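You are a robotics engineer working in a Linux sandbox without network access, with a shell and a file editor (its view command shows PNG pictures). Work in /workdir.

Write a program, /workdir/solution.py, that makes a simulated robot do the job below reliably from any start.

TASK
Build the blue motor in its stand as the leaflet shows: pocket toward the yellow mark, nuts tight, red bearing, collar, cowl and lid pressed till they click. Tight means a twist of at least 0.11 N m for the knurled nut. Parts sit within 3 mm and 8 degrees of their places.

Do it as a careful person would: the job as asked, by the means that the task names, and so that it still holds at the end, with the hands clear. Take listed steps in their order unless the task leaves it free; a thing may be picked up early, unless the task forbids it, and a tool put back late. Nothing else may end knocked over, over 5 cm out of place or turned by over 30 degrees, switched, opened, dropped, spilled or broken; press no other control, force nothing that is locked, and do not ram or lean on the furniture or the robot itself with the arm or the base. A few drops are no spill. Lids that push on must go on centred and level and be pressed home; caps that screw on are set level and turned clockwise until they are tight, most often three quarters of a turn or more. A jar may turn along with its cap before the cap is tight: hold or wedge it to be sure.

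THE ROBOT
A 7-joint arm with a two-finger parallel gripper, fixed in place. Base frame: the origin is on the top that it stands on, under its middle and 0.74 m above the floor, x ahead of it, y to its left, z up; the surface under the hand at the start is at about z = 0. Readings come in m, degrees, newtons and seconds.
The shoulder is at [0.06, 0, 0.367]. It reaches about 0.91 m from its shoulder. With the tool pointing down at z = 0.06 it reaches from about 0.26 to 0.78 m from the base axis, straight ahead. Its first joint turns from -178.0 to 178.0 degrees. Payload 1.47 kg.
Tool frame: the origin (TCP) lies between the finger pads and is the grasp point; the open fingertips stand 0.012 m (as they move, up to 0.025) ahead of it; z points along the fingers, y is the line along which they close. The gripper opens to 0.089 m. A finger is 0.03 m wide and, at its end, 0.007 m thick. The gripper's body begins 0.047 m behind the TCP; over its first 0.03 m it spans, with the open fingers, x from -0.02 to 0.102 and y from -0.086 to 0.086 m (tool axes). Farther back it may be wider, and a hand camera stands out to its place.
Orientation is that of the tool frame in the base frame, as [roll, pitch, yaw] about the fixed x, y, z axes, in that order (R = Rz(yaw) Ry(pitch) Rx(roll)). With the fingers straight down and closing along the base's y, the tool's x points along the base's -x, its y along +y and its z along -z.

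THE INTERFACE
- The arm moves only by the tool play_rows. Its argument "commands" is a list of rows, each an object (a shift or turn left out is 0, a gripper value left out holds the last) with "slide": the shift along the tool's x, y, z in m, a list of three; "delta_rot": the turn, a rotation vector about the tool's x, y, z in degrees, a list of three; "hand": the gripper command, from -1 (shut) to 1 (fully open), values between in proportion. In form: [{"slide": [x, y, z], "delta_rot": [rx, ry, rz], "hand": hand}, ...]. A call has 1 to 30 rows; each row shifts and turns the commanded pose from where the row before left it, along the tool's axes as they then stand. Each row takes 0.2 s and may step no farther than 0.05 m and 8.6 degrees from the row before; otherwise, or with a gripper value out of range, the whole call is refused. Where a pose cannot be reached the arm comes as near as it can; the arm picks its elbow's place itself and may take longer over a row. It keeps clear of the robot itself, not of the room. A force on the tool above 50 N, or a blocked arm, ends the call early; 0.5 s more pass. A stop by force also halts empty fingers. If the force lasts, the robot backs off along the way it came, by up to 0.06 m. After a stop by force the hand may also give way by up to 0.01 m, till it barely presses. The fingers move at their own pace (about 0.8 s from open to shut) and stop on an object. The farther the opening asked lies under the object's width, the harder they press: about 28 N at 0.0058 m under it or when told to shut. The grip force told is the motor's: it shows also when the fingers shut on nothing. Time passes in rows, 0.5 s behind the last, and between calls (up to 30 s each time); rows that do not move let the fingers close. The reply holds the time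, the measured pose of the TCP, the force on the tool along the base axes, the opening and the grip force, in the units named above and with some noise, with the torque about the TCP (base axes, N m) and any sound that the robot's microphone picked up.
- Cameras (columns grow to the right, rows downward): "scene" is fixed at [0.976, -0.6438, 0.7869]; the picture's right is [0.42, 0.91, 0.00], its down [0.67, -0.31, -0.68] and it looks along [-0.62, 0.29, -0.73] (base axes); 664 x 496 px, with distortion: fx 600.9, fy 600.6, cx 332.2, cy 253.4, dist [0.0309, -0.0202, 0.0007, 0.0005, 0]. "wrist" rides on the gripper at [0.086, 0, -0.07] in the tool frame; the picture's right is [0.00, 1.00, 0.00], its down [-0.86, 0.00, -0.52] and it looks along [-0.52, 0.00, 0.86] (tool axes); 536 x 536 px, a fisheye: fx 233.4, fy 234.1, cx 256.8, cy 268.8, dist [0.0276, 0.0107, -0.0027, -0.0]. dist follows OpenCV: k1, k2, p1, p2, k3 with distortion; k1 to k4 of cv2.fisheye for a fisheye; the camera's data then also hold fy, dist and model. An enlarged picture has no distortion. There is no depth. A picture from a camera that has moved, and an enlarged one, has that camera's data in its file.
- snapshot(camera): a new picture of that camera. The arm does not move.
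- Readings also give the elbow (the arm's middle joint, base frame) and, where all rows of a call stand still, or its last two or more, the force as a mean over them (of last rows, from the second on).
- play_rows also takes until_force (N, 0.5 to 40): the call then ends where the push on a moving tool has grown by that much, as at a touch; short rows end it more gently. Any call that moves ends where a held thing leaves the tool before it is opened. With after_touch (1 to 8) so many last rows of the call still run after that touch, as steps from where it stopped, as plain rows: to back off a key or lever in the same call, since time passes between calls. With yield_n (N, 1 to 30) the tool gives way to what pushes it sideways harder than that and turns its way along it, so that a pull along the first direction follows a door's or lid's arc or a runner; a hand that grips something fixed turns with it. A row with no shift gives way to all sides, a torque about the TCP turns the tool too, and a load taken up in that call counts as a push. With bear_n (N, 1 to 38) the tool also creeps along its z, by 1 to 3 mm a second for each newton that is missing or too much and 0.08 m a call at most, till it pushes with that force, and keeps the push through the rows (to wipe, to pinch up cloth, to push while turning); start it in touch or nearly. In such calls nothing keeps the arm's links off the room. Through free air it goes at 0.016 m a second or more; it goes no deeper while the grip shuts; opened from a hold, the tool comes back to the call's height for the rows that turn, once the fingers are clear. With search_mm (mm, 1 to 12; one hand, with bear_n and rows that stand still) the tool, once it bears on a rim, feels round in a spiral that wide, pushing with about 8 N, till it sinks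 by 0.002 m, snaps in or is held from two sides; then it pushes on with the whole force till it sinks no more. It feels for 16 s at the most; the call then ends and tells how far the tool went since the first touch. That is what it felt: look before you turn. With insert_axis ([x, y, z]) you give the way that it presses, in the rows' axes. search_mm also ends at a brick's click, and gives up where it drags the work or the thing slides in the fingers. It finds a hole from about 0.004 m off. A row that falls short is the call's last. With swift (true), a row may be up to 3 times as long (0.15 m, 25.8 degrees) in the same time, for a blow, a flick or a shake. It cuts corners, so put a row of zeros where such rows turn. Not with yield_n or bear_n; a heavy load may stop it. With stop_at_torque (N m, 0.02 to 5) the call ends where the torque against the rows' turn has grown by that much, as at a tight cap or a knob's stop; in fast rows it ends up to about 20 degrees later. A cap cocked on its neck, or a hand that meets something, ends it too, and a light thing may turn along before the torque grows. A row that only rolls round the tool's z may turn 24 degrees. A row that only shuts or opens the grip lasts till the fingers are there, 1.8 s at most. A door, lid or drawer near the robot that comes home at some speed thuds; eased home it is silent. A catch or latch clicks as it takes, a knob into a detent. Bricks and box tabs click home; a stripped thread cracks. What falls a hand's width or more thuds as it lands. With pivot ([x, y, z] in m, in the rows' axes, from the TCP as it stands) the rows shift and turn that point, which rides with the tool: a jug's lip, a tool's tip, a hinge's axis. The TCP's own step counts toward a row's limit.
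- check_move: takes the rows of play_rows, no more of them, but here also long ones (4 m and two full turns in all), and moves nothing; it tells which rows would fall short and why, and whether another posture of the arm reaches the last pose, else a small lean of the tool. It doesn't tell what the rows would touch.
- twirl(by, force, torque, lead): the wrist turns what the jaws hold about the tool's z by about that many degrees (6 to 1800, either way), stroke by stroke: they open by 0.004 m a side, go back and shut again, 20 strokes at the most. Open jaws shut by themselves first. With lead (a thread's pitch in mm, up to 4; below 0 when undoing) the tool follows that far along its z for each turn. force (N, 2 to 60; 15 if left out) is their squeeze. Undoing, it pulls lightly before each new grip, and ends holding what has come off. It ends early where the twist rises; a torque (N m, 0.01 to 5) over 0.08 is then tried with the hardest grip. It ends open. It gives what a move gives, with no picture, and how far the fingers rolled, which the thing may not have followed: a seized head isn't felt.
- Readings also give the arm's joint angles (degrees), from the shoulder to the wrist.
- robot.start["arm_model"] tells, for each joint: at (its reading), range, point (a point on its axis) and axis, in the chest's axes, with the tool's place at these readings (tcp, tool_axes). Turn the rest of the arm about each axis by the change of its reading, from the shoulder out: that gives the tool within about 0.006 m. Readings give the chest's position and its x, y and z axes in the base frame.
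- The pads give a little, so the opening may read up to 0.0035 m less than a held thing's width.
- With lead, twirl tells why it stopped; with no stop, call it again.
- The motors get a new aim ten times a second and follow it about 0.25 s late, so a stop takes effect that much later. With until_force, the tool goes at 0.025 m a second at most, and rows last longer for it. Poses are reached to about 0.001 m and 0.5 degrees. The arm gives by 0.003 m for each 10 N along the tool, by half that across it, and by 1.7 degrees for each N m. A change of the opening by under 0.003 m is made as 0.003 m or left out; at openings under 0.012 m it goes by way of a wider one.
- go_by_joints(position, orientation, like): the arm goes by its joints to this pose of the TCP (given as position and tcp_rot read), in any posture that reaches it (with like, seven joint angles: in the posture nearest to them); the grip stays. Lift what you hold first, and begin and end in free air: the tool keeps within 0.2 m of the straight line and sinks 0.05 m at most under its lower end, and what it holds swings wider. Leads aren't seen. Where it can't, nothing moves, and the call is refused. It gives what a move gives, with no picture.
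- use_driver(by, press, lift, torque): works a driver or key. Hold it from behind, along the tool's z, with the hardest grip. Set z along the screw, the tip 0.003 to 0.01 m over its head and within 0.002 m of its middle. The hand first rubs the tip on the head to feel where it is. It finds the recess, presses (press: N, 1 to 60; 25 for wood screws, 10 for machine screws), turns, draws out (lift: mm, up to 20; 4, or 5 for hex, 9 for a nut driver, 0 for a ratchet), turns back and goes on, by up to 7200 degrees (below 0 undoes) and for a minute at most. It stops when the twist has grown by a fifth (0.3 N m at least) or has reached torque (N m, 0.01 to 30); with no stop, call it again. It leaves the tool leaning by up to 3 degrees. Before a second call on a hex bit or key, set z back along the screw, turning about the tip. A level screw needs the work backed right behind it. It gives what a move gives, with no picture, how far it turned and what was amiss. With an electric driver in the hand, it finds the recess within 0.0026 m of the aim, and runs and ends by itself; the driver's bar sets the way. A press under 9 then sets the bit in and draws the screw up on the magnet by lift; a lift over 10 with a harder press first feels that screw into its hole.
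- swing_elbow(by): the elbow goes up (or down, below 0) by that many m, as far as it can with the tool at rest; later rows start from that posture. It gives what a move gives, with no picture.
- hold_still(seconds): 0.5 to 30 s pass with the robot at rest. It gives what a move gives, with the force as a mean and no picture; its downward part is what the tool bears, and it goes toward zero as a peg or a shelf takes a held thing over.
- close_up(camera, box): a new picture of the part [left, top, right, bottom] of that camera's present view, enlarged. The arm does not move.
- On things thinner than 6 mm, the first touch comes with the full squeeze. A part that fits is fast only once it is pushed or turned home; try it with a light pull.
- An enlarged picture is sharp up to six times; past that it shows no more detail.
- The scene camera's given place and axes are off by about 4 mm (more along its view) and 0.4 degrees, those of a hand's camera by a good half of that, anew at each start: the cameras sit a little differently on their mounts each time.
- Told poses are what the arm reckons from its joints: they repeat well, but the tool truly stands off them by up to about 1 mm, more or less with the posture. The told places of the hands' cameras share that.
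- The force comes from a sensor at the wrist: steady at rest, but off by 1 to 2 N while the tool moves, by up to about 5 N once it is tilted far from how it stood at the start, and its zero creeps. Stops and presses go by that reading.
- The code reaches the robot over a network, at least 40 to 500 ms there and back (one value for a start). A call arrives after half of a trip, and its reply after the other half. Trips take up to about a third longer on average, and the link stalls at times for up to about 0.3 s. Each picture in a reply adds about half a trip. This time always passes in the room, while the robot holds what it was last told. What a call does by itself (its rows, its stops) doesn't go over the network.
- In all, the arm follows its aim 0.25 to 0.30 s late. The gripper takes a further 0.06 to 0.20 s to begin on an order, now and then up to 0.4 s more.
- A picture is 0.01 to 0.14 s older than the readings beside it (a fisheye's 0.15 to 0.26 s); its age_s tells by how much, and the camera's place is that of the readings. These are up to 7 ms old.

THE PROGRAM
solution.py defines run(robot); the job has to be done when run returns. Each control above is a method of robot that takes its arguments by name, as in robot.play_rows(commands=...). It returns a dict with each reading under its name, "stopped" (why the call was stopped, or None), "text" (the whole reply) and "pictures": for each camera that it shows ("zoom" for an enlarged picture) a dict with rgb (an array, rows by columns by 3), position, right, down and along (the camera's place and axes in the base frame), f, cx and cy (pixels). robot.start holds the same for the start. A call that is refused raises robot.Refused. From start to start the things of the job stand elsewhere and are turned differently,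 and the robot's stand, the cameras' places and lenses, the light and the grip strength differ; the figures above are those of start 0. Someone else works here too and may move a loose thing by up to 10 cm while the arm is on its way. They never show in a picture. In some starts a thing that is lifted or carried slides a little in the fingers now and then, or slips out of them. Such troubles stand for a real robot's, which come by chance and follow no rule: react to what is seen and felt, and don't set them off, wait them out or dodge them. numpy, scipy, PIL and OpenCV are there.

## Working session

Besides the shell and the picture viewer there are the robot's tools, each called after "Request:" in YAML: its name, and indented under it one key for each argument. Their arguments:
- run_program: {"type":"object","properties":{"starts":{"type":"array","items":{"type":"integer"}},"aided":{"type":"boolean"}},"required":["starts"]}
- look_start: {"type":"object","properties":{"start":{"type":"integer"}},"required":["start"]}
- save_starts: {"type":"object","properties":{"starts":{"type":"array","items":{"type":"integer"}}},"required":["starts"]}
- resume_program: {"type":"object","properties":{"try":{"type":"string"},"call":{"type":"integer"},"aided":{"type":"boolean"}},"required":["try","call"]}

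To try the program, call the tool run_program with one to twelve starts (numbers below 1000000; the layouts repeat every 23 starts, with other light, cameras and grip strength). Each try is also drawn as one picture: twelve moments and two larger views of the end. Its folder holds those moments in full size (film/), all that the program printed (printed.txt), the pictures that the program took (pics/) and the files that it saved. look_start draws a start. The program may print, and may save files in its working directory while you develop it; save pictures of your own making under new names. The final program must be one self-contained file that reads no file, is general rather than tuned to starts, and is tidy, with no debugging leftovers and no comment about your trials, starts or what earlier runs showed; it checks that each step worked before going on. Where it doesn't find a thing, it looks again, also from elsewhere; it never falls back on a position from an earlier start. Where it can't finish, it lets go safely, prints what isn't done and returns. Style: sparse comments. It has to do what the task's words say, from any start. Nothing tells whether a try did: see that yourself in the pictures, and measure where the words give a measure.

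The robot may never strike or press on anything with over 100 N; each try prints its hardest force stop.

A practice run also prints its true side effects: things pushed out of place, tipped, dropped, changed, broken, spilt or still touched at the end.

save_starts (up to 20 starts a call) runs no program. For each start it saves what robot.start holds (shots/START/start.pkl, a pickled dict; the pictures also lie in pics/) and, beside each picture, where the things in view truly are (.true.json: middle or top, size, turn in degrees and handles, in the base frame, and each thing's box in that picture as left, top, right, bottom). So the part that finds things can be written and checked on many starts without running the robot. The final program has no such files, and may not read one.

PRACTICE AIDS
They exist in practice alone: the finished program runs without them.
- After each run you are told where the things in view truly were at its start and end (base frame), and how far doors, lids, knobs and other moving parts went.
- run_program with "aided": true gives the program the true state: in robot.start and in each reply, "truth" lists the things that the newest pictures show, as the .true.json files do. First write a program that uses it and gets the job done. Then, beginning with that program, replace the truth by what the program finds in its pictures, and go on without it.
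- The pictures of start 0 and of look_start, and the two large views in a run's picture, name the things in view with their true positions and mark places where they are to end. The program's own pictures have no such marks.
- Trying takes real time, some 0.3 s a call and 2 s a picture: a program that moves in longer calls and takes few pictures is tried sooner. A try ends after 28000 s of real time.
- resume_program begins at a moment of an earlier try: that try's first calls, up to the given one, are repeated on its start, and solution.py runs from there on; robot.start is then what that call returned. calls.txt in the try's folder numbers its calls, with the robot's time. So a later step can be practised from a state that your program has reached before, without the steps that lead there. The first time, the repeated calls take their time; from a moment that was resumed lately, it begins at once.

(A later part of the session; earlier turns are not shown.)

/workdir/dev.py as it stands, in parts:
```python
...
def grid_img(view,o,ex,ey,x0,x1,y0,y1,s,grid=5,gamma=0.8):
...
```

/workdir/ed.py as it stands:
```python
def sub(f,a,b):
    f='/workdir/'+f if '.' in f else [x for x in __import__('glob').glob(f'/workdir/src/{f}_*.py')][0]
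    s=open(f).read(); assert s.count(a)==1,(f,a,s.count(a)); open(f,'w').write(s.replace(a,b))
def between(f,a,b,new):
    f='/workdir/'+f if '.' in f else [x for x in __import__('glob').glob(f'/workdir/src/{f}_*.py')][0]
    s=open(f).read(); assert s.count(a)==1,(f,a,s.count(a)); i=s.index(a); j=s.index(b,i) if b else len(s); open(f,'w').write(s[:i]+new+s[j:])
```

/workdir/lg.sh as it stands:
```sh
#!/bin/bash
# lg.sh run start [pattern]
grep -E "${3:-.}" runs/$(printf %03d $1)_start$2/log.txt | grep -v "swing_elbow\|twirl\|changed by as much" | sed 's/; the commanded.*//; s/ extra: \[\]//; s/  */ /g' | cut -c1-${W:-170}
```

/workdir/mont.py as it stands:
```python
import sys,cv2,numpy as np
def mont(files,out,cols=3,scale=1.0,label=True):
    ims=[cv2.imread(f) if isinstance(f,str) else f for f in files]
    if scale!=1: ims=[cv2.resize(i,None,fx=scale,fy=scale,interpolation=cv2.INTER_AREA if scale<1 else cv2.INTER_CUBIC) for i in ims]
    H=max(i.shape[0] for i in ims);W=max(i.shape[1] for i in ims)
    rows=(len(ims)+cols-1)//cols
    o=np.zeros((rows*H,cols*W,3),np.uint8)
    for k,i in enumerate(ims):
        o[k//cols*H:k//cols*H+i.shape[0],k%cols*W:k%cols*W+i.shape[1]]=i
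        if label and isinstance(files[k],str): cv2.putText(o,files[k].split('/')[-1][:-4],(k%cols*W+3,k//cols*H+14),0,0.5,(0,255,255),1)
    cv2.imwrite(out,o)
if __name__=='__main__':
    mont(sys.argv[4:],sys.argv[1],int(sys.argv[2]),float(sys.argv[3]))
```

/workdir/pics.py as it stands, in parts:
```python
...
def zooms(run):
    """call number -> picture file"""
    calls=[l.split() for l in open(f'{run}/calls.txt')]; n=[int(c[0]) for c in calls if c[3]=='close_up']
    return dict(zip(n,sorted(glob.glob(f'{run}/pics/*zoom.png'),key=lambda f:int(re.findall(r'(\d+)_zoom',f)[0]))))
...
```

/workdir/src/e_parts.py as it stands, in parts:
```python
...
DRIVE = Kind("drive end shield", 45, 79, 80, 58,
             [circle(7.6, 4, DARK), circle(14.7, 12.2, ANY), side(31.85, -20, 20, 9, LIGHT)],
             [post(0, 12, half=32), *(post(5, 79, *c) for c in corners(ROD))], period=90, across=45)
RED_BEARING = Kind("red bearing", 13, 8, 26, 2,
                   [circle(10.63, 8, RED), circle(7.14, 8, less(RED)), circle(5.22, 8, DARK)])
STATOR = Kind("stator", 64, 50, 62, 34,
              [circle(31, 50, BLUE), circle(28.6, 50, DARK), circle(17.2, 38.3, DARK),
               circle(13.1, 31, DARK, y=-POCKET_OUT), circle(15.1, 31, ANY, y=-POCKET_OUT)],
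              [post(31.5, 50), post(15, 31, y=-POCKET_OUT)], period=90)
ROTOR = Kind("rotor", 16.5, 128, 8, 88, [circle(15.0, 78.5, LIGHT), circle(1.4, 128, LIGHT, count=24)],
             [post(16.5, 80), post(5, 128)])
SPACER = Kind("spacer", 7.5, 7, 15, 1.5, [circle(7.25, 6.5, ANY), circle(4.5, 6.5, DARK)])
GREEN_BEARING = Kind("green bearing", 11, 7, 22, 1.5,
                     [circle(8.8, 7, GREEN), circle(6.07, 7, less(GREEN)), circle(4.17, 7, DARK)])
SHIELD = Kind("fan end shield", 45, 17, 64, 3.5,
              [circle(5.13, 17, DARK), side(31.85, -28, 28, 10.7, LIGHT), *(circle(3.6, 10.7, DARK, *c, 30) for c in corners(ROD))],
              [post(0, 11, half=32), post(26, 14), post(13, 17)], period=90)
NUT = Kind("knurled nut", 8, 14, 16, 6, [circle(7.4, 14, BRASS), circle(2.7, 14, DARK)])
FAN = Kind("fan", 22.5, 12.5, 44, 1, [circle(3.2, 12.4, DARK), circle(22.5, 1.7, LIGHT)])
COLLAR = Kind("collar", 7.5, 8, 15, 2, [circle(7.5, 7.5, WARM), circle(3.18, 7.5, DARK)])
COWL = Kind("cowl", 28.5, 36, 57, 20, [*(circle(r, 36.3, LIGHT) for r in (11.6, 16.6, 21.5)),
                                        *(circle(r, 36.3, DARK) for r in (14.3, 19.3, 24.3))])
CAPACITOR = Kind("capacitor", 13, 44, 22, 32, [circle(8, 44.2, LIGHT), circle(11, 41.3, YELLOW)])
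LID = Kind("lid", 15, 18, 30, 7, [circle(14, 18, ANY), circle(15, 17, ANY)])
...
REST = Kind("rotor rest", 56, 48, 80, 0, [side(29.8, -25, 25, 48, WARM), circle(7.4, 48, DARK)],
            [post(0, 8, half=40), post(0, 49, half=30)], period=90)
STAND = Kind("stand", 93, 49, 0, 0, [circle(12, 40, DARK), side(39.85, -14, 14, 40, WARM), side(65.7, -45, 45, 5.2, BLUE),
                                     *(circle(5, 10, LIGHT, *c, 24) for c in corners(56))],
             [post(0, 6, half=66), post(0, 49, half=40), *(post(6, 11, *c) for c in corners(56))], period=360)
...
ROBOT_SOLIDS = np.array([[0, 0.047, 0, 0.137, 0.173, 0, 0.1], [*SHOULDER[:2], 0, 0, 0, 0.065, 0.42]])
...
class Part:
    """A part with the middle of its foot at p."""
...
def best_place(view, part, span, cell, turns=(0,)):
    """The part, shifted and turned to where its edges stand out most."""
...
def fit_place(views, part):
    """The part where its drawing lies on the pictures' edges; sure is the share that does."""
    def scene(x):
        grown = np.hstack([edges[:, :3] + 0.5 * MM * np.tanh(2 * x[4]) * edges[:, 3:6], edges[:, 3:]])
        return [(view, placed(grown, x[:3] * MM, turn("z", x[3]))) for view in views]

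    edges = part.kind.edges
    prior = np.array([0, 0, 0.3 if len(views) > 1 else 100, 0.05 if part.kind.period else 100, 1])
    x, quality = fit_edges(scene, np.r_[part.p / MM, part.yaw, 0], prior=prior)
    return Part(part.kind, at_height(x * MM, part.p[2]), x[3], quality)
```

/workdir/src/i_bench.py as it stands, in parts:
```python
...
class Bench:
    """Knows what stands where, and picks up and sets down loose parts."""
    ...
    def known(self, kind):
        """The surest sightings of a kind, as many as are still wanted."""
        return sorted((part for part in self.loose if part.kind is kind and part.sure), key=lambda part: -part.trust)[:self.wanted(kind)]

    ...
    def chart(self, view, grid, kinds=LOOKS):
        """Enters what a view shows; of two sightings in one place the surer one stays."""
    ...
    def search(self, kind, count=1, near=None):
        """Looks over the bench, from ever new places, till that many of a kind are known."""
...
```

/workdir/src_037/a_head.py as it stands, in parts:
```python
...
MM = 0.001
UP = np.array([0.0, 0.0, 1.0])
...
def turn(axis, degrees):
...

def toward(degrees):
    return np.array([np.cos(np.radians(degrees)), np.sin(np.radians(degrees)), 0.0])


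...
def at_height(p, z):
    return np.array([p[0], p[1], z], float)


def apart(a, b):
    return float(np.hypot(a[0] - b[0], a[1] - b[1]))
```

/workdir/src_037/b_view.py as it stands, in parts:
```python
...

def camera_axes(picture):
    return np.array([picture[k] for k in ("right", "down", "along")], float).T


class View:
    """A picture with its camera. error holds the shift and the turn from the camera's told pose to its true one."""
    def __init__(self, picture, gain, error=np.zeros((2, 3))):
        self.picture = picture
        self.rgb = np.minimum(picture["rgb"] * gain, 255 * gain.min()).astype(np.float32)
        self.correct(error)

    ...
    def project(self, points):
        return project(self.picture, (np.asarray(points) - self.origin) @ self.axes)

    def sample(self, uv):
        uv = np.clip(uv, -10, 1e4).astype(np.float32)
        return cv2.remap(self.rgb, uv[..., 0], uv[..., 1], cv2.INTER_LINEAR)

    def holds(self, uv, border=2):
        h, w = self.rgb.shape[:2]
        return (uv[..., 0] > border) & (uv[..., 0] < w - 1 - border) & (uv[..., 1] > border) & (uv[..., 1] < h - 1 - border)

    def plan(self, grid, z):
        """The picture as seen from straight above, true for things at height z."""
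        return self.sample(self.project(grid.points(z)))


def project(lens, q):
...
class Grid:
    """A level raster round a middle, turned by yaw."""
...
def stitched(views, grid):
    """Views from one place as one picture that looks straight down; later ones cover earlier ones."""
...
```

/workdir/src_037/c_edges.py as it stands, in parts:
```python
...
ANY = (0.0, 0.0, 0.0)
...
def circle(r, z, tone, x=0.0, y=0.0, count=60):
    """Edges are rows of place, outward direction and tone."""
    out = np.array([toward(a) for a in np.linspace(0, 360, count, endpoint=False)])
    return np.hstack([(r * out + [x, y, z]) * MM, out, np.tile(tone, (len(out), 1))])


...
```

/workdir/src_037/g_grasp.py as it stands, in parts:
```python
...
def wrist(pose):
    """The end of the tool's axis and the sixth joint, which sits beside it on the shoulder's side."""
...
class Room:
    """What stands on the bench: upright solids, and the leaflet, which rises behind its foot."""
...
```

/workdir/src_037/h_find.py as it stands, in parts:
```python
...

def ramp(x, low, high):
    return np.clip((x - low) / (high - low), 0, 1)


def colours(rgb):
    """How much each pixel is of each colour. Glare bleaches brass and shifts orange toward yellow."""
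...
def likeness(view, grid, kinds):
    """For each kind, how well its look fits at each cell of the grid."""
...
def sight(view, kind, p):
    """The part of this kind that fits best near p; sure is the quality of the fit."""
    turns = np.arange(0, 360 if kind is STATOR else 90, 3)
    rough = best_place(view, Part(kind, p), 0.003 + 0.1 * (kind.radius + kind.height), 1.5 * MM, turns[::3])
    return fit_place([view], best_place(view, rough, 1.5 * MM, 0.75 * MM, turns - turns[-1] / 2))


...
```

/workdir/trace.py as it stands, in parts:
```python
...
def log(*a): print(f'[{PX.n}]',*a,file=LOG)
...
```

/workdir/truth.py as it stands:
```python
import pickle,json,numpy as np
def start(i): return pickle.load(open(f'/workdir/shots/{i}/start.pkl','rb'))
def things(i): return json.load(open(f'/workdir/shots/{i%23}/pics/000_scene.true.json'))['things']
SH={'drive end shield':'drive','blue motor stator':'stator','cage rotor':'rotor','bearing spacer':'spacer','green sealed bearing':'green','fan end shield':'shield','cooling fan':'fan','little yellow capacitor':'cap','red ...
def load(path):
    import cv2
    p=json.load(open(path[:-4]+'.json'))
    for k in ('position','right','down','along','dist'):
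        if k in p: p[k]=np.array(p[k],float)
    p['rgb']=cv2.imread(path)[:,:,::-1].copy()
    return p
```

```bash
cd /workdir && W=230 ./lg.sh 38 18 | head -50; echo; W=330 ./lg.sh 38 55 "survey|collar|colla" | head
```

```text
[43] sweep [-260. -0. 0.]
[52] sweep [20. 0. 0.]
[61] sweep [300. 0. 0.]
[61] survey [229.1 405.6 0. ] 45.1 mount [-0. -0.5 -0.2 1. 2.1 3.1] [-0.8 0.9 0. 1.3 -0.6 0. ] gain [1.11, 1.12, 1.15] drive:0.97 green:0.89 red b:0.79 capac:0.78 stato:0.60 rotor:0.99 knurl:0.92 knurl:0.88 rotor:0.86 space:0.82 k
[66] measure red bearing [-252. 24.9 0. ] 0.96 TRUE [-250.8 25.6 4. ] z[0.0, 0.008] tilt0 yaw15.0
[78] lift red bearing [-252.1 24.9 0. ] cost 7.5 tilt -8 roll -10 w 26.0 [ 4.7 0. 27.7] 
[83] set_down [-239.8 59.9 0. ]
[88] measure spacer [71.4 81.1 0. ] 0.82 TRUE [72.5 80.8 4. ] z[0.0, 0.007] tilt0 yaw-27.0
[97] lift spacer [71.1 80.9 0. ] cost 1.9 tilt 0 roll 40 w 14.8 [-4.6 0. 25.3] 
[102] set_down [ 75.3 119. 0. ]
[107] measure drive end shield [-108.7 63. 0. ] 0.97 TRUE [-107.8 63.5 40. ] z[0.0, 0.079] tilt0 yaw129.0
[119] lift drive end shield [-108.8 63.1 0. ] cost 0.0 tilt 0 roll 1 w 79.6 [-0.3 0. 73.8] 
[121] in hand drive d [0.2 0.2 0. ] q 0.83 [-108.8 63.1 0. ] w 79.6 TRUE [-107.1 62.8 40. ] z[0.0, 0.079] tilt0 yaw129.0
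[124] in hand drive d [ 0.2 0. -0. ] q 0.86 [-0. -0.6 65.1] w 79.6 TRUE [ 0.9 -0.4 105. ] z[0.065, 0.144] tilt0 yaw135.0
[127] bear 8 yield_n foot [ 0.5 0.1 39.9] w 79.6 [-0.4, -1.78, 4.54]
[132] locate drive end shield [ 0.4 -0.1 40. ] yaw -0.1 q 1.00 TRUE [ 1.6 0.3 80. ] z[0.04, 0.119] tilt0 yaw135.0
[132] DONE drive end shield t 168 shaft 
[137] measure red bearing [-239.2 59.5 0. ] 1.00 TRUE [-238.7 60.2 4. ] z[0.0, 0.008] tilt0 yaw17.0
[147] lift FAIL red bearing [-239.5 59.5 0. ] cost 0.0 tilt 0 roll 0 w 38.8 None 2TRUE [-238.7 60.2 4. ] z[0.0, 0.008] tilt0 yaw17.0
[152] measure MISS red bearing [-239.5 59.5 0. ] 0.00 TRUE [-267.1 -6.2 4. ] z[0.0, 0.008] tilt0 yaw5.0
[159] sweep [-239.5 59.5 0. ]
[166] sweep [-260. 100. 0.]
[174] sweep [-260. -120. 0.]
[181] sweep [ 20. 100. 0.]
[188] sweep [ 20. -120. 0.]
[195] sweep [300. 100. 0.]
[202] sweep [ 300. -120. 0.]
[209] sweep [-120. 0. 0.]
[210] * play_rows {} out of reach, approached as far as the arm can: row 9 (row 9: the arm would meet the robot's body; short by 0.024 m and 4.0 degrees)
[210] TROUBLE Blocked('the arm was stopped: out of reach') None None
[210] after None
[218] sweep [-260. 100. 0.]
[225] sweep [ 20. 100. 0.]
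[233] sweep [300. 100. 0.]
[241] sweep [-260. -120. 0.]
[248] sweep [ 20. -120. 0.]
[255] sweep [ 300. -120. 0.]
[263] sweep [-380. -0. 0.]
[271] sweep [-120. 0. 0.]
[279] sweep [160. -0. 0.]
[286] sweep [400. 0. 0.]

[184] survey [ 499.4 -125.2 0. ] -0.0 mount [ 2.4 1.7 -1.7 -1.4 2.9 -3.4] [-1.1 0.5 0. -0.4 -0.3 0. ] gain [1.55, 0.92, 0.71] knurl:0.89 lid:0.72 drive:0.95 capac:0.83 knurl:0.77 stato:0.65 space:0.98 cowl:0.97 rotor:0.98 red b:1.00 knurl:0.84 knurl:0.89 rotor:0.77 green:0.76 knurl:0.56 fan e:0.69 fan:0.59 knurl:0.35 knurl:0.32
```

```bash
cd /workdir && grep -h "in hand" runs/038_start*/log.txt | python3 -c "
import sys,re,collections,numpy as np
R=collections.defaultdict(list)
L=[l for l in sys.stdin]
def p(l):
    m=re.search(r'\[(\d+)\]\s+in hand (.{3,5}) d \[([^\]]*)\] q ([\d.]+)',l); return int(m[1]),m[2],np.array(m[3].split(),float),float(m[4]),l
P=[p(l) for l in L]
i=0
while i<len(P)-1:
    a,b=P[i],P[i+1]
    if a[1]==b[1] and 0<b[0]-a[0]<9 and ' 0.' in a[4] or a[1]==b[1] and 0<b[0]-a[0]<9:
        R[a[1]].append((a[2][:2],b[2][:2],a[3],b[3],b[4])); i+=2
    else: i+=1
for k,v in R.items():
    d=np.array([np.linalg.norm(x[0]-x[1]) for x in v]); print(k,len(v),'first x',np.round([x[0][0] for x in v][:12],1),'y',np.round([x[0][1] for x in v][:12],1),'\n    diff',np.round(np.sort(d)[-5:],1),'qmin',min(x[2] for x in v),min(x[3] for x in v))
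    for x in v:
        if np.linalg.norm(x[0]-x[1])>1.2 or x[3]<0.6*x[2]: print('      SLID',x[0],x[2],x[4].strip()[:150])
"
```

```text
drive 13 first x [ 0.4 -0.1  0.3  0.2  0.2 -0.1  0.2  0.3 -0.  -0.2 -0.5 -0.1] y [-0.1  0.1  0.2  0.4  0.2  0.  -0.2 -0.2 -0.2  0.1 -0.   0.3] 
    diff [0.3 0.4 0.4 0.5 1.5] qmin 0.83 0.62
      SLID [ 0.2 -0.2] 0.86 [177]   in hand drive d [ 1.7 -0.3 -0. ] q 0.62 [ 0.   0.4 64.2] w 79.6 TRUE [ -0.    0.3 101. ] z[0.061, 0.141] tilt0 yaw-135.0
red b 11 first x [ 0.1  0.1  0.2 -0.7  0.3 -0.4 -0.3 -0.1  0.5 -0.6 -0.1] y [-0.1 -0.3 -0.2  0.1 -0.1 -0.  -0.3  0.2  0.4  0.1  0.2] 
    diff [0.3 0.4 0.4 0.5 0.5] qmin 0.72 0.68
stato 11 first x [-0.  -0.1 -0.6 -0.4 -0.1 -0.6 -0.6 -0.4 -0.8 -0.2  0. ] y [-0.2 -0.1  0.   0.3 -0.3  0.1 -0.4 -0.1  0.  -0.3  0.1] 
    diff [0.4 0.4 0.5 0.6 0.8] qmin 0.58 0.47
rotor 13 first x [-0.2  0.   0.2  0.4  0.2  0.7  0.   0.4  0.2  0.1  1.  -0.3] y [ 0.   0.2  0.1 -0.1 -0.2  0.3  0.   0.5  0.6 -0.1  0.8  0.6] 
    diff [0.7 0.9 1.1 1.3 7.6] qmin 0.52 0.24
      SLID [0.  0.2] 0.61 [230]   in hand rotor d [ 6.1 -4.4 -0. ] q 0.24 [  0.5  -1.1 133.6] w 5.6 TRUE [  5.   -0.7 172. ] z[0.107, 0.237] tilt3 yaw167.0
      SLID [0.2 0.1] 0.64 [257]   in hand rotor d [ 1.2 -0.8 -0. ] q 0.68 [  0.1  -0.7 133.9] w 7.7 TRUE [  1.    0.3 198. ] z[0.134, 0.262] tilt0 yaw171.0
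space 11 first x [ 0.1 -0.1  0.3  0.2 -0.  -0.3 -0.2  0.1 -0.  -0.3  0.2] y [-0.1 -0.2  0.   0.   0.3  0.2  0.1  0.2 -0.1  0.2  0.3] 
    diff [0.6 0.6 0.7 0.8 1.1] qmin 0.68 0.51
green 11 first x [-0.7 -0.3 -0.3 -0.3 -0.  -0.2 -0.7 -0.3  0.2 -0.  -0.3] y [-0.   0.1 -0.   0.4 -0.   0.1  0.   0.2 -0.  -0.  -0. ] 
    diff [0.4 0.4 0.4 0.5 0.6] qmin 0.73 0.69
fan e 11 first x [-0.7 -0.1 -0.3  0.5 -0.5  0.2 -0.6 -0.8 -0.  -0.5  0. ] y [ 0.2  0.2  0.1  0.2  0.3  0.1 -0.   0.1  0.   0.1  0.5] 
    diff [0.4 0.4 0.5 0.6 0.9] qmin 0.8 0.78
knurl 44 first x [ 0.1 -0.6 -0.6 -0.7 -0.2 -0.7 -0.1 -0.3  0.2  0.  -0.5 -0.2] y [-0.   0.2  0.3  0.  -0.2  0.4  0.2  0.  -0.3 -0.5  0.1 -0.2] 
    diff [0.7 0.8 0.8 0.8 1. ] qmin 0.93 0.9
fan 11 first x [ 0.8  0.3  0.5  1.3  0.9  0.3  0.3 -0.7  0.   0.6  0.3] y [-0.1 -0.1  0.2  0.2  0.1  0.1  0.2  0.4  0.2  0.2  0.5] 
    diff [0.3 0.4 0.5 0.6 0.8] qmin 0.76 0.81
colla 11 first x [-0.5  0.2  0.2 -0.1 -0.1 -0.1  0.2 -0.5 -0.2 -0.3  0.6] y [ 0.  -0.2 -0.   0.4  0.2  0.3 -0.2 -0.3  0.4 -0.1  0.1] 
    diff [0.4 0.4 0.5 0.8 1.7] qmin 0.87 0.57
      SLID [ 0.2 -0.2] 0.91 [700]   in hand colla d [ 1.7  0.6 -0. ] q 0.57 [  0.6  -1.1 153. ] w 14.8 TRUE [  1.1  -0.2 155. ] z[0.151, 0.159] tilt0 yaw-121.0
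cowl 10 first x [-0.5 -0.2  0.2  0.9  0.1  0.3 -0.1  0.1 -0.3  0.4] y [-0.   0.   0.1  0.2  0.3  0.3 -0.3 -0.2  0.   0.3] 
    diff [0.4 0.5 0.8 0.8 0.9] qmin 0.9 0.86
capac 10 first x [-0.2 -0.5  0.3 -0.1 -0.4  0.7 -0.2 -0.1 -0.3 -0. ] y [ 0.3 -0.1  0.2  0.2  0.3 -0.  -0.   0.7 -0.3  0.3] 
    diff [0.4 0.4 0.5 0.7 0.8] qmin 0.81 0.68
lid 10 first x [-0.4 -0.3  0.3 -0.2 -0.  -0.5 -0.3 -0.3 -0.4 -0.5] y [ 0.2  0.1  0.   0.1 -0.  -0.2  0.1  0.3  0.2  0.3] 
    diff [0.4 0.4 0.5 0.6 0.7] qmin 0.93 0.94
```

```bash
cd /workdir && f=$(grep -l "in hand rotor d \[ 6.1" runs/038_start*/log.txt); echo $f; s=${f#*start}; s=${s%/*}; ./lg.sh 38 $s | awk '/measure rotor/{p=1} p{print} /DONE rotor/{exit}'; echo; ./lg.sh 38 55 | awk '/DONE fan t/{p=1} p{print}' | head -30; ls runs/038_start18/pics | sed -n '95,125p' | tr '\n' ' '
```

```text
runs/038_start112/log.txt
[195] measure rotor [332.7 -62.7 0. ] 0.99 TRUE [332.2 -62. 64. ] z[0.0, 0.128] tilt0 yaw157.0 extra: [('knurl', 0.34, [206.0, -94.0]), ('knurl', 0.35, [248.0, -158.0]), 
[204] lift rotor [332.5 -62.9 0. ] cost 3.2 tilt 20 roll 0 w 7.7 [-38.4 0. 112.2] 
[210] set_down [ 136.6 -120.2 0. ]
[215] measure rotor [ 136.4 -120.4 0. ] 1.00 TRUE [ 137.3 -120.4 64. ] z[0.0, 0.128] tilt0 yaw149.0 extra: [('knurl', 0.34, [206.0, -94.0]), ('knurl', 0.35, [248.0, -158.
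[224] lift rotor [ 136.4 -120.3 0. ] cost 0.0 tilt 0 roll 0 w 7.7 [ -0. -0. 112.7] 
[226] in hand rotor d [ 0. 0.2 -0. ] q 0.61 [ 136.4 -120.3 -0. ] w 7.7 TRUE [ 137.3 -120.4 64. ] z[0.0, 0.128] tilt0 yaw149.0
[230] in hand rotor d [ 6.1 -4.4 -0. ] q 0.24 [ 0.5 -1.1 133.6] w 5.6 TRUE [ 5. -0.7 172. ] z[0.107, 0.237] tilt3 yaw167.0
[235] set_down [ 3.4 121.4 0. ]
[240] measure rotor [ 5.6 121.3 0. ] 1.00 TRUE [ 5.8 121.3 64. ] z[0.0, 0.128] tilt0 yaw-176.0 extra: [('knurl', 0.34, [206.0, -94.0]), ('knurl', 0.35, [248.0, -158.0]), 
[252] lift rotor [ 5.6 121.3 0. ] cost 0.0 tilt 0 roll 0 w 7.7 [ -0.4 -0. 112.6] 
[254] in hand rotor d [0.2 0.1 0. ] q 0.64 [ 5.6 121.3 -0. ] w 7.7 TRUE [ 5.8 121.3 64. ] z[0.0, 0.128] tilt0 yaw-176.0
[257] in hand rotor d [ 1.2 -0.8 -0. ] q 0.68 [ 0.1 -0.7 133.9] w 7.7 TRUE [ 1. 0.3 198. ] z[0.134, 0.262] tilt0 yaw171.0
[262] set_down [ -0.1 120.5 0. ]
[267] measure rotor [ 0.2 120.6 0. ] 1.00 TRUE [ 0.8 120.3 64. ] z[0.0, 0.128] tilt0 yaw-174.0 extra: [('knurl', 0.34, [206.0, -94.0]), ('knurl', 0.35, [248.0, -158.0]), 
[276] lift rotor [ 0.2 120.5 0. ] cost 0.0 tilt 0 roll 0 w 7.7 [ 0.5 -0. 112.4] 
[278] in hand rotor d [ 0.4 -0.1 -0. ] q 0.65 [ 0.2 120.3 0. ] w 7.7 TRUE [ 0.8 120.3 64. ] z[0.0, 0.128] tilt0 yaw-174.0
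[281] in hand rotor d [ 0.2 0.5 -0. ] q 0.68 [ 0.8 -0.4 133.9] w 7.7 TRUE [ 1. -0.7 198. ] z[0.134, 0.262] tilt0 yaw174.0
[289] bear 8 yield_n foot [ 1.6 -0.8 10.3] w 7.7 [-1.1, 0.05, 1.78]
[294] locate rotor [ 0.4 -0.2 10. ] yaw -0.3 q 0.89 TRUE [ 0. 0.3 74. ] z[0.01, 0.138] tilt0 yaw174.0
[294] DONE rotor t 423 shaft [ 0.4 -0.2 0. ]

[799] DONE fan t 1695 shaft [-0.2 0.5 0. ]
[806] sweep [-260. 100. 0.]
[813] sweep [ 20. 100. 0.]
[820] sweep [300. 100. 0.]
[828] sweep [-260. -120. 0.]
[835] sweep [ 20. -120. 0.]
[842] sweep [ 300. -120. 0.]
[850] sweep [-380. 0. 0.]
[857] sweep [-120. -0. 0.]
[864] sweep [160. 0. 0.]
[871] sweep [400. 0. 0.]
109_zoom.json 109_zoom.png 123_zoom.json 123_zoom.png 124_zoom.json 124_zoom.png 125_wrist.json 125_wrist.png 132_zoom.json 132_zoom.png 141_zoom.json 141_zoom.png 145_zoom.json 145_zoom.png 154_zoom.json 154_zoom.png 157_zoom.json 157_zoom.png 158_zoom.json 158_zoom.png 159_wrist.json 159_wrist.png 166_zoom.json 166_zoom.png 174_zoom.json 174_zoom.png 175_zoom.json 175_zoom.png 176_wrist.json 176_wrist.png 180_zoom.json 
```

```bash
cd /workdir && cat pics.py; cat rec.py; sed -n 1,60p dev.py
```

```text
import sys,glob,json,cv2,re
from mont import mont
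def zooms(run):
    """call number -> picture file"""
    calls=[l.split() for l in open(f'{run}/calls.txt')]; n=[int(c[0]) for c in calls if c[3]=='close_up']
    return dict(zip(n,sorted(glob.glob(f'{run}/pics/*zoom.png'),key=lambda f:int(re.findall(r'(\d+)_zoom',f)[0]))))
if __name__=='__main__':
    ims=[]
    for a in sys.argv[3:]:
        r,s,c=a.split(':'); Z=zooms(f'runs/{int(r):03d}_start{s}'); lo,hi=(c.split('-')*2)[:2]
        for n in Z:
            if int(lo)<=n<=int(hi):
                im=cv2.imread(Z[n]); cv2.putText(im,f'{s}:{n}',(4,22),0,0.8,(0,255,255),2); ims.append(im)
    mont(ims,'v/a.png',int(sys.argv[1]),float(sys.argv[2]))
from dev import *
import pics,re
def cal(r,s):
    stand,yaw,mount,gain,lp,ly=pickle.load(open(f'runs/{r:03d}_start{s}/cal.pkl','rb'))
    return stand,yaw,mount,gain,Room(np.vstack([ROBOT_SOLIDS,Part(STAND,stand,yaw).solids]),lp,ly)
def view(r,s,c):
    stand,yaw,mount,gain,_=cal(r,s)
    return View(load(pics.zooms(f'runs/{r:03d}_start{s}')[c]),gain,mount)
def world(r,s,q):
    stand,yaw=cal(r,s)[:2]; return stand+turn('z',yaw)@(np.array(q,float)*MM)
import glob,pickle,sys
for f in sorted(glob.glob('/workdir/src/[a-y]_*.py')): exec(compile(open(f).read(),f,'exec'))
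from truth import *
from mont import mont
np.set_printoptions(precision=3,suppress=True,linewidth=150)
def draw(view,edges,s=1):
    im=np.clip(view.rgb,0,255).astype(np.uint8)[:,:,::-1].copy()
    if s!=1: im=cv2.resize(im,None,fx=s,fy=s,interpolation=cv2.INTER_CUBIC)
    for u,v in view.project(edges[:,:3]): cv2.circle(im,(int(((u+.5)*s-.5)*16),int(((v+.5)*s-.5)*16)),12,(255,0,255),-1,cv2.LINE_AA,4)
    return im
def grid_img(view,o,ex,ey,x0,x1,y0,y1,s,grid=5,gamma=0.8):
    xs=np.arange(x0,x1,s);ys=np.arange(y0,y1,s)
    X,Y=np.meshgrid(xs,ys)
    im=view.sample(view.project(o+(X[...,None]*np.array(ex)+Y[...,None]*np.array(ey))/1000))[:,:,::-1]
    im=(255*np.clip(im/255.,0,1)**gamma).astype(np.uint8).copy()
    if grid:
        ov=im.copy()
        for x in range(int(np.ceil(x0/grid))*grid,int(x1),grid):
            c=int(round((x-x0)/s)); cv2.line(ov,(c,0),(c,len(ys)),(0,0,255),1)
        for y in range(int(np.ceil(y0/grid))*grid,int(y1),grid):
            c=int(round((y-y0)/s)); cv2.line(ov,(0,c),(len(xs),c),(0,0,255),1)
        im=cv2.addWeighted(im,0.75,ov,0.25,0)
        for x in range(int(np.ceil(x0/grid/2))*grid*2,int(x1),grid*2): cv2.putText(im,str(x),(int((x-x0)/s)-8,10),0,0.35,(255,255,0),1)
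        for y in range(int(np.ceil(y0/grid/2))*grid*2,int(y1),grid*2): cv2.putText(im,str(-y),(0,int((y-y0)/s)+3),0,0.35,(255,255,0),1)
    return im
```

```bash
cd /workdir && python3 pics.py 4 0.5 38:18:149-164 && ls runs/038_start18/film
```

```text
00_0s.png
01_17s.png
02_39s.png
03_73s.png
04_91s.png
05_107s.png
06_137s.png
07_164s.png
08_196s.png
09_230s.png
10_274s.png
11_316s.png
```

View /workdir/v/a.png

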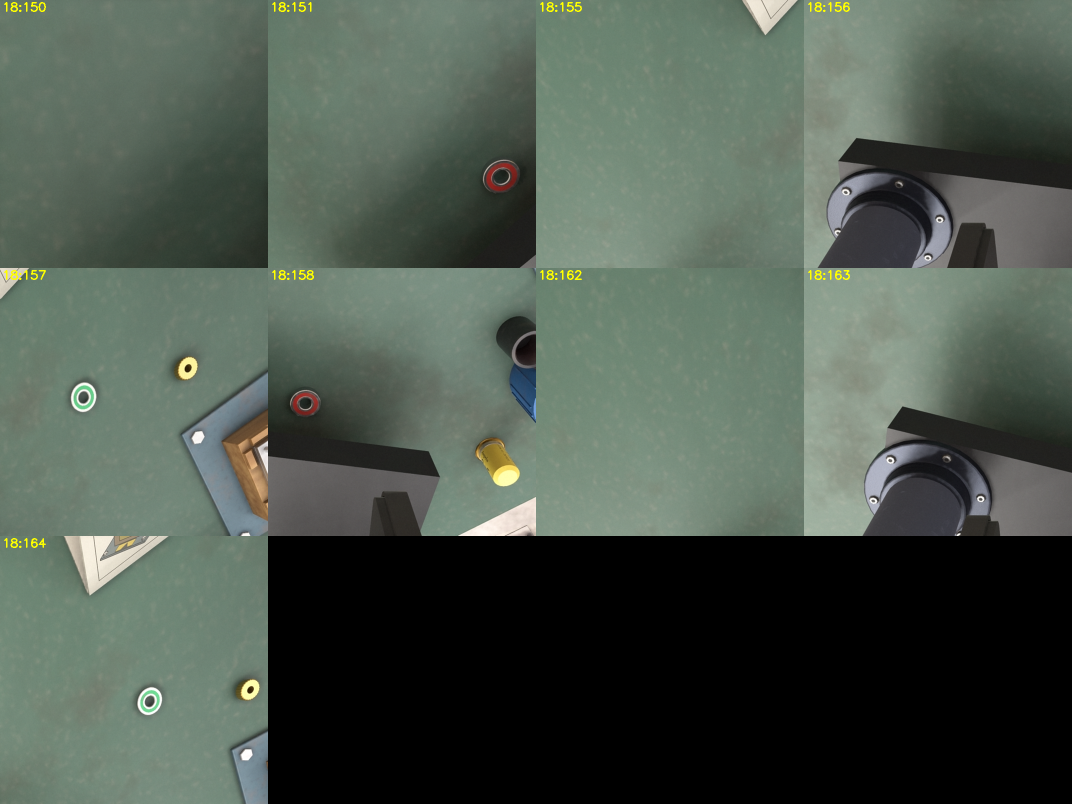

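```bash
cd /workdir && cat truth.py | head -30; cat > t25.py <<'P'
from dev import *
ims=[]
for s in (18,0,1,2,3,6,13,14,17,20,41,110):
    st=pickle.load(open(f'shots/{s}/start.pkl','rb')); v=View(st['pictures']['scene'],np.ones(3))
    ims.append(grid_img(v,np.array([0,0,0.0]),[1,0,0],[0,-1,0],-250,250,-300,250,1.6,50,0.6))
    cv2.putText(ims[-1],str(s),(250,330),0,0.7,(0,255,255),2)
mont(ims,'v/a.png',4,1.0)
P
python3 t25.py
```

```text
import pickle,json,numpy as np
def start(i): return pickle.load(open(f'/workdir/shots/{i}/start.pkl','rb'))
def things(i): return json.load(open(f'/workdir/shots/{i%23}/pics/000_scene.true.json'))['things']
SH={'drive end shield':'drive','blue motor stator':'stator','cage rotor':'rotor','bearing spacer':'spacer','green sealed bearing':'green','fan end shield':'shield','cooling fan':'fan','little yellow capacitor':'cap','red sealed bearing':'red','knurled nut':'nut','fan collar':'collar','blue fan cowl':'cowl','pocket lid':'lid'}
def load(path):
    import cv2
    p=json.load(open(path[:-4]+'.json'))
    for k in ('position','right','down','along','dist'):
        if k in p: p[k]=np.array(p[k],float)
    p['rgb']=cv2.imread(path)[:,:,::-1].copy()
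    return p
```

View /workdir/v/a.png

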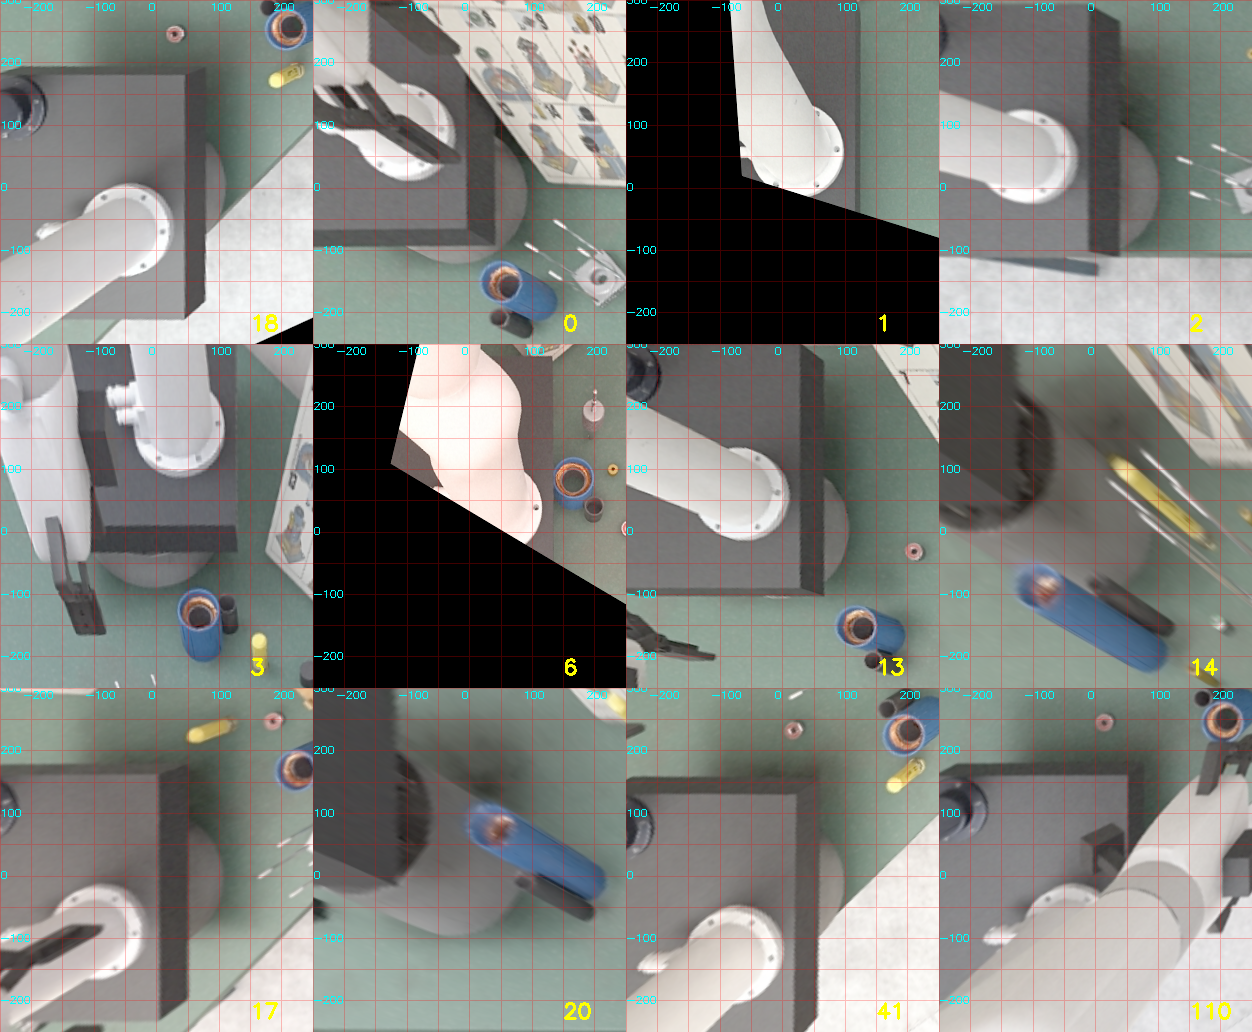

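```bash
cd /workdir && cat > rec.py <<'P'
from dev import *
import pics,re
def cal(r,s):
    stand,yaw,mount,gain,lp,ly=pickle.load(open(f'runs/{r:03d}_start{s}/cal.pkl','rb'))
    return stand,yaw,mount,gain,Room(np.vstack([ROBOT_SOLIDS,Part(STAND,stand,yaw).solids]),lp,ly)
def view(r,s,c):
    stand,yaw,(mount,bias),gain,_=cal(r,s)
    pic=load(pics.zooms(f'runs/{r:03d}_start{s}')[c])
    return View(pic,gain,-bias)
def world(r,s,q):
    stand,yaw=cal(r,s)[:2]; return stand+turn('z',yaw)@(np.array(q,float)*MM)
P
cat > t26.py <<'P'
from rec import *
Z=pics.zooms('runs/038_start55'); p=np.array([0.548,-0.28,0.0]); ims=[]
for c in Z:
    if c>200: break
    v=view(38,55,c); uv=v.project(p+0.008*UP)
    if v.holds(uv,25) and v.picture['position'][2]>0.25:
        g=Grid(p,0.02,0.02,MM); sc=likeness(v,g,[COLLAR,NUT,SPACER]); 
        rgb=v.plan(Grid(p,0.015,0.015,0.15*MM),0.008)
        ring=v.sample(v.project(circle(5.5,8,ANY)[None,:,:3]+p)); hsv=cv2.cvtColor(ring,cv2.COLOR_RGB2HSV)[0]
        raw=View(v.picture,np.ones(3)).sample(v.project(circle(5.5,8,ANY)[None,:,:3]+p))[0]
        print(c,{k.name:round(float(s.max()),2) for k,s in sc.items()},np.median(hsv,0),np.median(raw,0),np.median(ring[0],0),round(sight(v,COLLAR,p).sure,2))
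        ims.append(np.clip(rgb,0,255).astype(np.uint8)[:,:,::-1])
mont(ims,'v/a.png',6,1.0)
v=view(38,18,158)
for name,uv in (('top',(342,418)),('bot',(320,367))):
    f=lambda x:v.project(np.array([x[0],x[1],x[2]]))-uv
    for z in (0.05,0.06,0.07,0.08,0.09,0.1):
        r=least_squares(lambda x:f([x[0],x[1],z]),[0.137,0.22]).x; print(name,z,r,end=' | ')
    print()
P
python3 t26.py
```

```text
6 {'collar': 0.34, 'knurled nut': 0.54, 'spacer': 0.61} [ 53.751   0.295 136.469] [ 81.082 145.828 163.131] [125.989 133.767 115.463] 0.48
12 {'collar': 0.42, 'knurled nut': 0.49, 'spacer': 0.67} [ 56.261   0.344 125.03 ] [ 69.928 132.494 149.372] [108.657 121.536 105.724] 0.69
42 {'collar': 0.33, 'knurled nut': 0.63, 'spacer': 0.56} [ 59.416   0.311 133.582] [ 78.472 143.    157.243] [121.934 131.173 111.295] 0.48
48 {'collar': 0.43, 'knurled nut': 0.36, 'spacer': 0.59} [ 44.84    0.354 122.559] [ 74.344 131.723 139.242] [115.519 120.828  98.555] 0.53
60 {'collar': 0.37, 'knurled nut': 0.61, 'spacer': 0.56} [ 58.492   0.359 121.787] [ 69.891 131.521 143.897] [108.599 120.644 101.849] 0.69
101 {'collar': 0.29, 'knurled nut': 0.73, 'spacer': 0.52} [ 60.      0.288 140.278] [ 81.961 149.636 166.21 ] [127.355 137.26  117.642] 0.64
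146 {'collar': 0.23, 'knurled nut': 0.69, 'spacer': 0.58} [ 59.478   0.316 133.471] [ 80.496 138.971 149.543] [125.079 127.477 105.845] 0.72
153 {'collar': 0.21, 'knurled nut': 0.68, 'spacer': 0.3} [ 47.879   0.209 155.957] [104.547 150.652 169.588] [155.957 137.985 120.033] 0.39
174 {'collar': 0.4, 'knurled nut': 0.62, 'spacer': 0.66} [ 43.026   0.417 135.896] [ 87.198 126.964 127.156] [135.493 116.463  90.   ] 0.81
top 0.05 [0.164 0.181] | top 0.06 [0.159 0.187] | top 0.07 [0.154 0.194] | top 0.08 [0.15 0.2 ] | top 0.09 [0.145 0.207] | top 0.1 [0.14  0.214] | 
bot 0.05 [0.148 0.204] | bot 0.06 [0.143 0.21 ] | bot 0.07 [0.139 0.216] | bot 0.08 [0.135 0.222] | bot 0.09 [0.13  0.227] | bot 0.1 [0.126 0.233] | 
```

View /workdir/v/a.png

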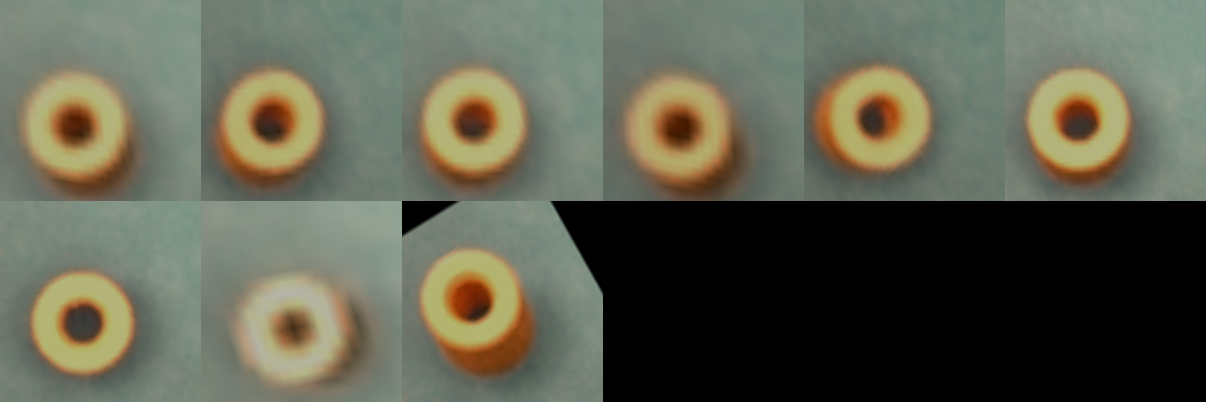

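```bash
cd /workdir && cat > t26.py <<'P'
from rec import *
import os
np.set_printoptions(precision=0)
for r,s in [(38,x) for x in (55,4,56,24,9,42,11,16,17,21,112)]+[(27,x) for x in ()]:
    T=things(s); stand,yaw,m,gain,_=cal(r,s); Z=pics.zooms(f'runs/{r:03d}_start{s}'); out=[]
    for nm,kind in (('fan collar',COLLAR),('bearing spacer',SPACER),('knurled nut',NUT)):
        p=at_height([t for t in T if t['name']==nm][0]['centre'],0); best=None
        for c in Z:
            if not 25<c<70: continue
            v=view(r,s,c); uv=v.project(p+0.008*UP)
            if v.holds(uv,25) and v.picture['position'][2]>0.35:
                q=fit_place([v],best_place(v,Part(kind,p),6*MM,0.7*MM))
                if best is None or q.sure>best[0].sure: best=(q,v)
        q,v=best
        uv=v.project(circle(5.7,kind.height/MM,ANY)[None,:,:3]+q.p)
        raw=np.median(View(v.picture,np.ones(3)).sample(uv)[0],0)
        hsv=cv2.cvtColor(np.float32(raw*gain)[None,None],cv2.COLOR_RGB2HSV)[0,0]
        out.append(f'{nm[-5:]} raw{raw} bal{raw*gain} h{hsv[0]:.0f} s{hsv[1]:.2f}')
    print(s,gain.round(2).tolist(),*out)
P
python3 t26.py
```

```text
55 [1.55, 0.92, 0.71] ollar raw[177. 193. 156.] bal[275. 177. 111.] h24 s0.60 pacer raw[179. 253. 194.] bal[279. 232. 137.] h40 s0.51 d nut raw[136. 172. 114.] bal[211. 158.  81.] h36 s0.62
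4 [1.03, 1.07, 1.1] ollar raw[250. 163.  98.] bal[258. 174. 108.] h27 s0.58 pacer raw[221. 183.  91.] bal[228. 196. 100.] h45 s0.56 d nut raw[151. 114.  47.] bal[156. 122.  52.] h41 s0.67
56 [1.11, 1.12, 1.18] ollar raw[244. 145.  60.] bal[270. 162.  71.] h27 s0.74 pacer raw[255. 255. 187.] bal[283. 285. 221.] h62 s0.22 d nut raw[205. 160.  70.] bal[228. 179.  83.] h40 s0.64
24 [0.77, 0.78, 0.78] ollar raw[255. 232. 153.] bal[197. 182. 120.] h48 s0.39 pacer raw[255. 228. 106.] bal[197. 178.  83.] h50 s0.58 d nut raw[255. 225. 107.] bal[196. 176.  84.] h49 s0.57
9 [1.05, 1.04, 0.96] ollar raw[252. 180. 124.] bal[266. 188. 120.] h28 s0.55 pacer raw[251. 246. 169.] bal[264. 256. 163.] h55 s0.38 d nut raw[172. 136.  64.] bal[181. 142.  62.] h40 s0.66
42 [1.02, 1.13, 1.2] ollar raw[251. 169. 107.] bal[256. 191. 128.] h29 s0.50 pacer raw[196. 145.  62.] bal[200. 163.  75.] h42 s0.63 d nut raw[255. 221. 119.] bal[260. 249. 142.] h55 s0.45
11 [1.44, 1.45, 1.49] ollar raw[207. 151. 101.] bal[298. 219. 150.] h28 s0.50 pacer raw[142. 107.  46.] bal[205. 156.  69.] h38 s0.66 d nut raw[207. 199. 128.] bal[298. 289. 191.] h55 s0.36
16 [0.92, 0.98, 0.98] ollar raw[254. 175. 117.] bal[233. 172. 115.] h29 s0.51 pacer raw[252. 227. 138.] bal[231. 223. 135.] h55 s0.42 d nut raw[213. 163.  76.] bal[196. 160.  75.] h42 s0.62
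17 [1.04, 1.05, 1.08] ollar raw[228. 168. 104.] bal[238. 177. 112.] h31 s0.53 pacer raw[198. 152.  67.] bal[207. 160.  72.] h39 s0.65 d nut raw[207. 161.  72.] bal[216. 169.  78.] h40 s0.64
21 [1.1, 1.09, 1.07] ollar raw[250. 148.  60.] bal[274. 161.  65.] h28 s0.76 pacer raw[205. 168.  82.] bal[225. 183.  88.] h42 s0.61 d nut raw[242. 237. 154.] bal[265. 258. 164.] h56 s0.38
112 [0.92, 0.93, 0.96] ollar raw[254. 222. 142.] bal[234. 207. 137.] h43 s0.41 pacer raw[255. 255. 160.] bal[234. 237. 154.] h62 s0.35 d nut raw[254. 212.  97.] bal[234. 198.  93.] h45 s0.60
```

```bash
cd /workdir && cat >> rec.py <<'P'
def wides(run):
    calls=[l.split() for l in open(f'{run}/calls.txt')]; n=[int(c[0]) for c in calls if c[3]=='snapshot']
    fs=sorted(glob.glob(f'{run}/pics/*wrist.png'),key=lambda f:int(re.findall(r'(\d+)_wrist',f)[0]))
    return dict(zip(n[::-1],fs[::-1]))
CAMAX=np.array([[0,1,0],[-0.857,0,-0.515],[-0.515,0,0.857]]).T
def sweeps(r,s,upto=3):
    run=f'runs/{r:03d}_start{s}'; stand,yaw,(mount,bias),gain,_=cal(r,s); Z=pics.zooms(run); Wd=wides(run)
    for l in [l for l in open(run+'/log.txt') if '] sweep' in l][:upto]:
        m=re.match(r'\[(\d+)\] sweep \[([^\]]*)\]',l); c=int(m[1]); mid=world(r,s,m[2].split())
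        w=load(Wd[c]); hand=camera_axes(w)@CAMAX.T; err=mount@hand.T-bias; vs=[]; k=c-1
        while k in Z: vs.append(View(load(Z[k]),gain,err)); k-=1
        hx,hy=(0.16,0.235) if len(vs)>4 else (0.14,0.14)
        yield stitched([View(w,gain,err),*sorted(vs,key=lambda v:v.picture['f'])],Grid(mid,hx+0.06,hy+0.06,0.5*MM,yaw)),Grid(mid,hx+0.04,hy+0.03,MM,yaw)
P
cat > t27.py <<'P'
from rec import *
KN={'drive':DRIVE,'stator':STATOR,'rotor':ROTOR,'spacer':SPACER,'green':GREEN_BEARING,'shield':SHIELD,'fan':FAN,'cap':CAPACITOR,'red':RED_BEARING,'nut':NUT,'collar':COLLAR,'cowl':COWL,'lid':LID}
for a in sys.argv[1:]:
    r,s=map(int,a.split(':')); b=Bench.__new__(Bench); b.loose=[]; b.built=[]; b.held=None
    b.stand,b.yaw,_,_,b.fixed=cal(r,s)
    for sw in sweeps(r,s): b.chart(*sw)
    T=[(KN[SH[t['name']]],np.array(t['centre'])) for t in things(s) if t['name'] in SH]; out=[]; used=[]
    for k,p in T:
        m=[x for x in b.loose if x.kind is k and apart(x.p,p)<0.02]; used+=m
        if not m or m[0].sure<0.7 or m[0] not in b.known(k): out.append(f'{k.name[-6:]}:{m[0].sure if m else 0:.2f}')
    print(s,*out,'| extra',*[f'{x.kind.name[-6:]}:{x.sure:.2f}' for x in b.loose if x not in used and x.kind is not REST])
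P
A="38:55 38:24 38:112 38:42 38:11 38:56"; B="38:4 38:9 38:16 38:17 38:18 38:21"
(python3 t27.py $A > v/o1 &  python3 t27.py $B > v/o2; wait); cat v/o1 v/o2
python3 - <<'P'
from ed import *
sub('b','''        self.rgb = np.minimum(picture["rgb"] * gain, 255 * gain.min()).astype(np.float32)
''','''        self.rgb = balanced(picture["rgb"], gain)
''')
sub('b','''def camera_axes''','''def balanced(rgb, gain):
    """The picture with its colour cast taken out; overexposed white stays white."""
    burnt = ramp(rgb.astype(np.float32), 215, 250)
    return np.minimum(rgb * (gain + burnt * (gain.max() - gain)), (rgb * gain).max(-1, keepdims=True)).astype(np.float32)


def camera_axes''')
sub('h','''def ramp(x, low, high):
    return np.clip((x - low) / (high - low), 0, 1)


''','')
sub('a','''def toward(''','''def ramp(x, low, high):
    return np.clip((x - low) / (high - low), 0, 1)


def toward(''')
P
echo new; (python3 t27.py $A > v/o1 &  python3 t27.py $B > v/o2; wait); cat v/o1 v/o2
```

```text
55 stator:0.43 earing:0.68 shield:0.61 fan:0.45 acitor:0.57 ed nut:0.63 ed nut:0.54 collar:0.00 | extra ed nut:0.83
24 stator:0.51 acitor:0.69 collar:0.00 lid:0.63 | extra ed nut:0.44
112 earing:0.63 fan:0.56 acitor:0.39 lid:0.56 | extra ed nut:0.34
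42 lid:0.53 | extra
11 stator:0.67 ed nut:0.48 lid:0.67 | extra
56 stator:0.59 ed nut:0.70 lid:0.59 | extra
4 rotor:0.62 spacer:0.61 ed nut:0.65 lid:0.52 | extra
9 rotor:0.63 fan:0.49 ed nut:0.56 ed nut:0.68 ed nut:0.69 ed nut:0.51 lid:0.66 | extra
16 shield:0.63 stator:0.67 rotor:0.55 ed nut:0.58 lid:0.56 | extra
17 | extra
18 stator:0.61 shield:0.62 fan:0.44 ed nut:0.60 lid:0.58 | extra
21 stator:0.69 | extra
new
55 stator:0.53 ed nut:0.00 | extra collar:0.51
24 stator:0.53 collar:0.00 lid:0.63 | extra ed nut:0.44
112 fan:0.65 acitor:0.38 lid:0.56 | extra
42 lid:0.53 | extra
11 stator:0.67 ed nut:0.48 lid:0.67 | extra
56 stator:0.64 ed nut:0.70 lid:0.59 | extra
4 rotor:0.62 spacer:0.61 ed nut:0.65 lid:0.52 | extra
9 fan:0.59 ed nut:0.56 ed nut:0.61 lid:0.66 | extra
16 shield:0.63 stator:0.67 rotor:0.55 lid:0.56 | extra
17 | extra
18 stator:0.61 shield:0.62 fan:0.59 ed nut:0.60 lid:0.58 | extra
21 stator:0.69 | extra
```

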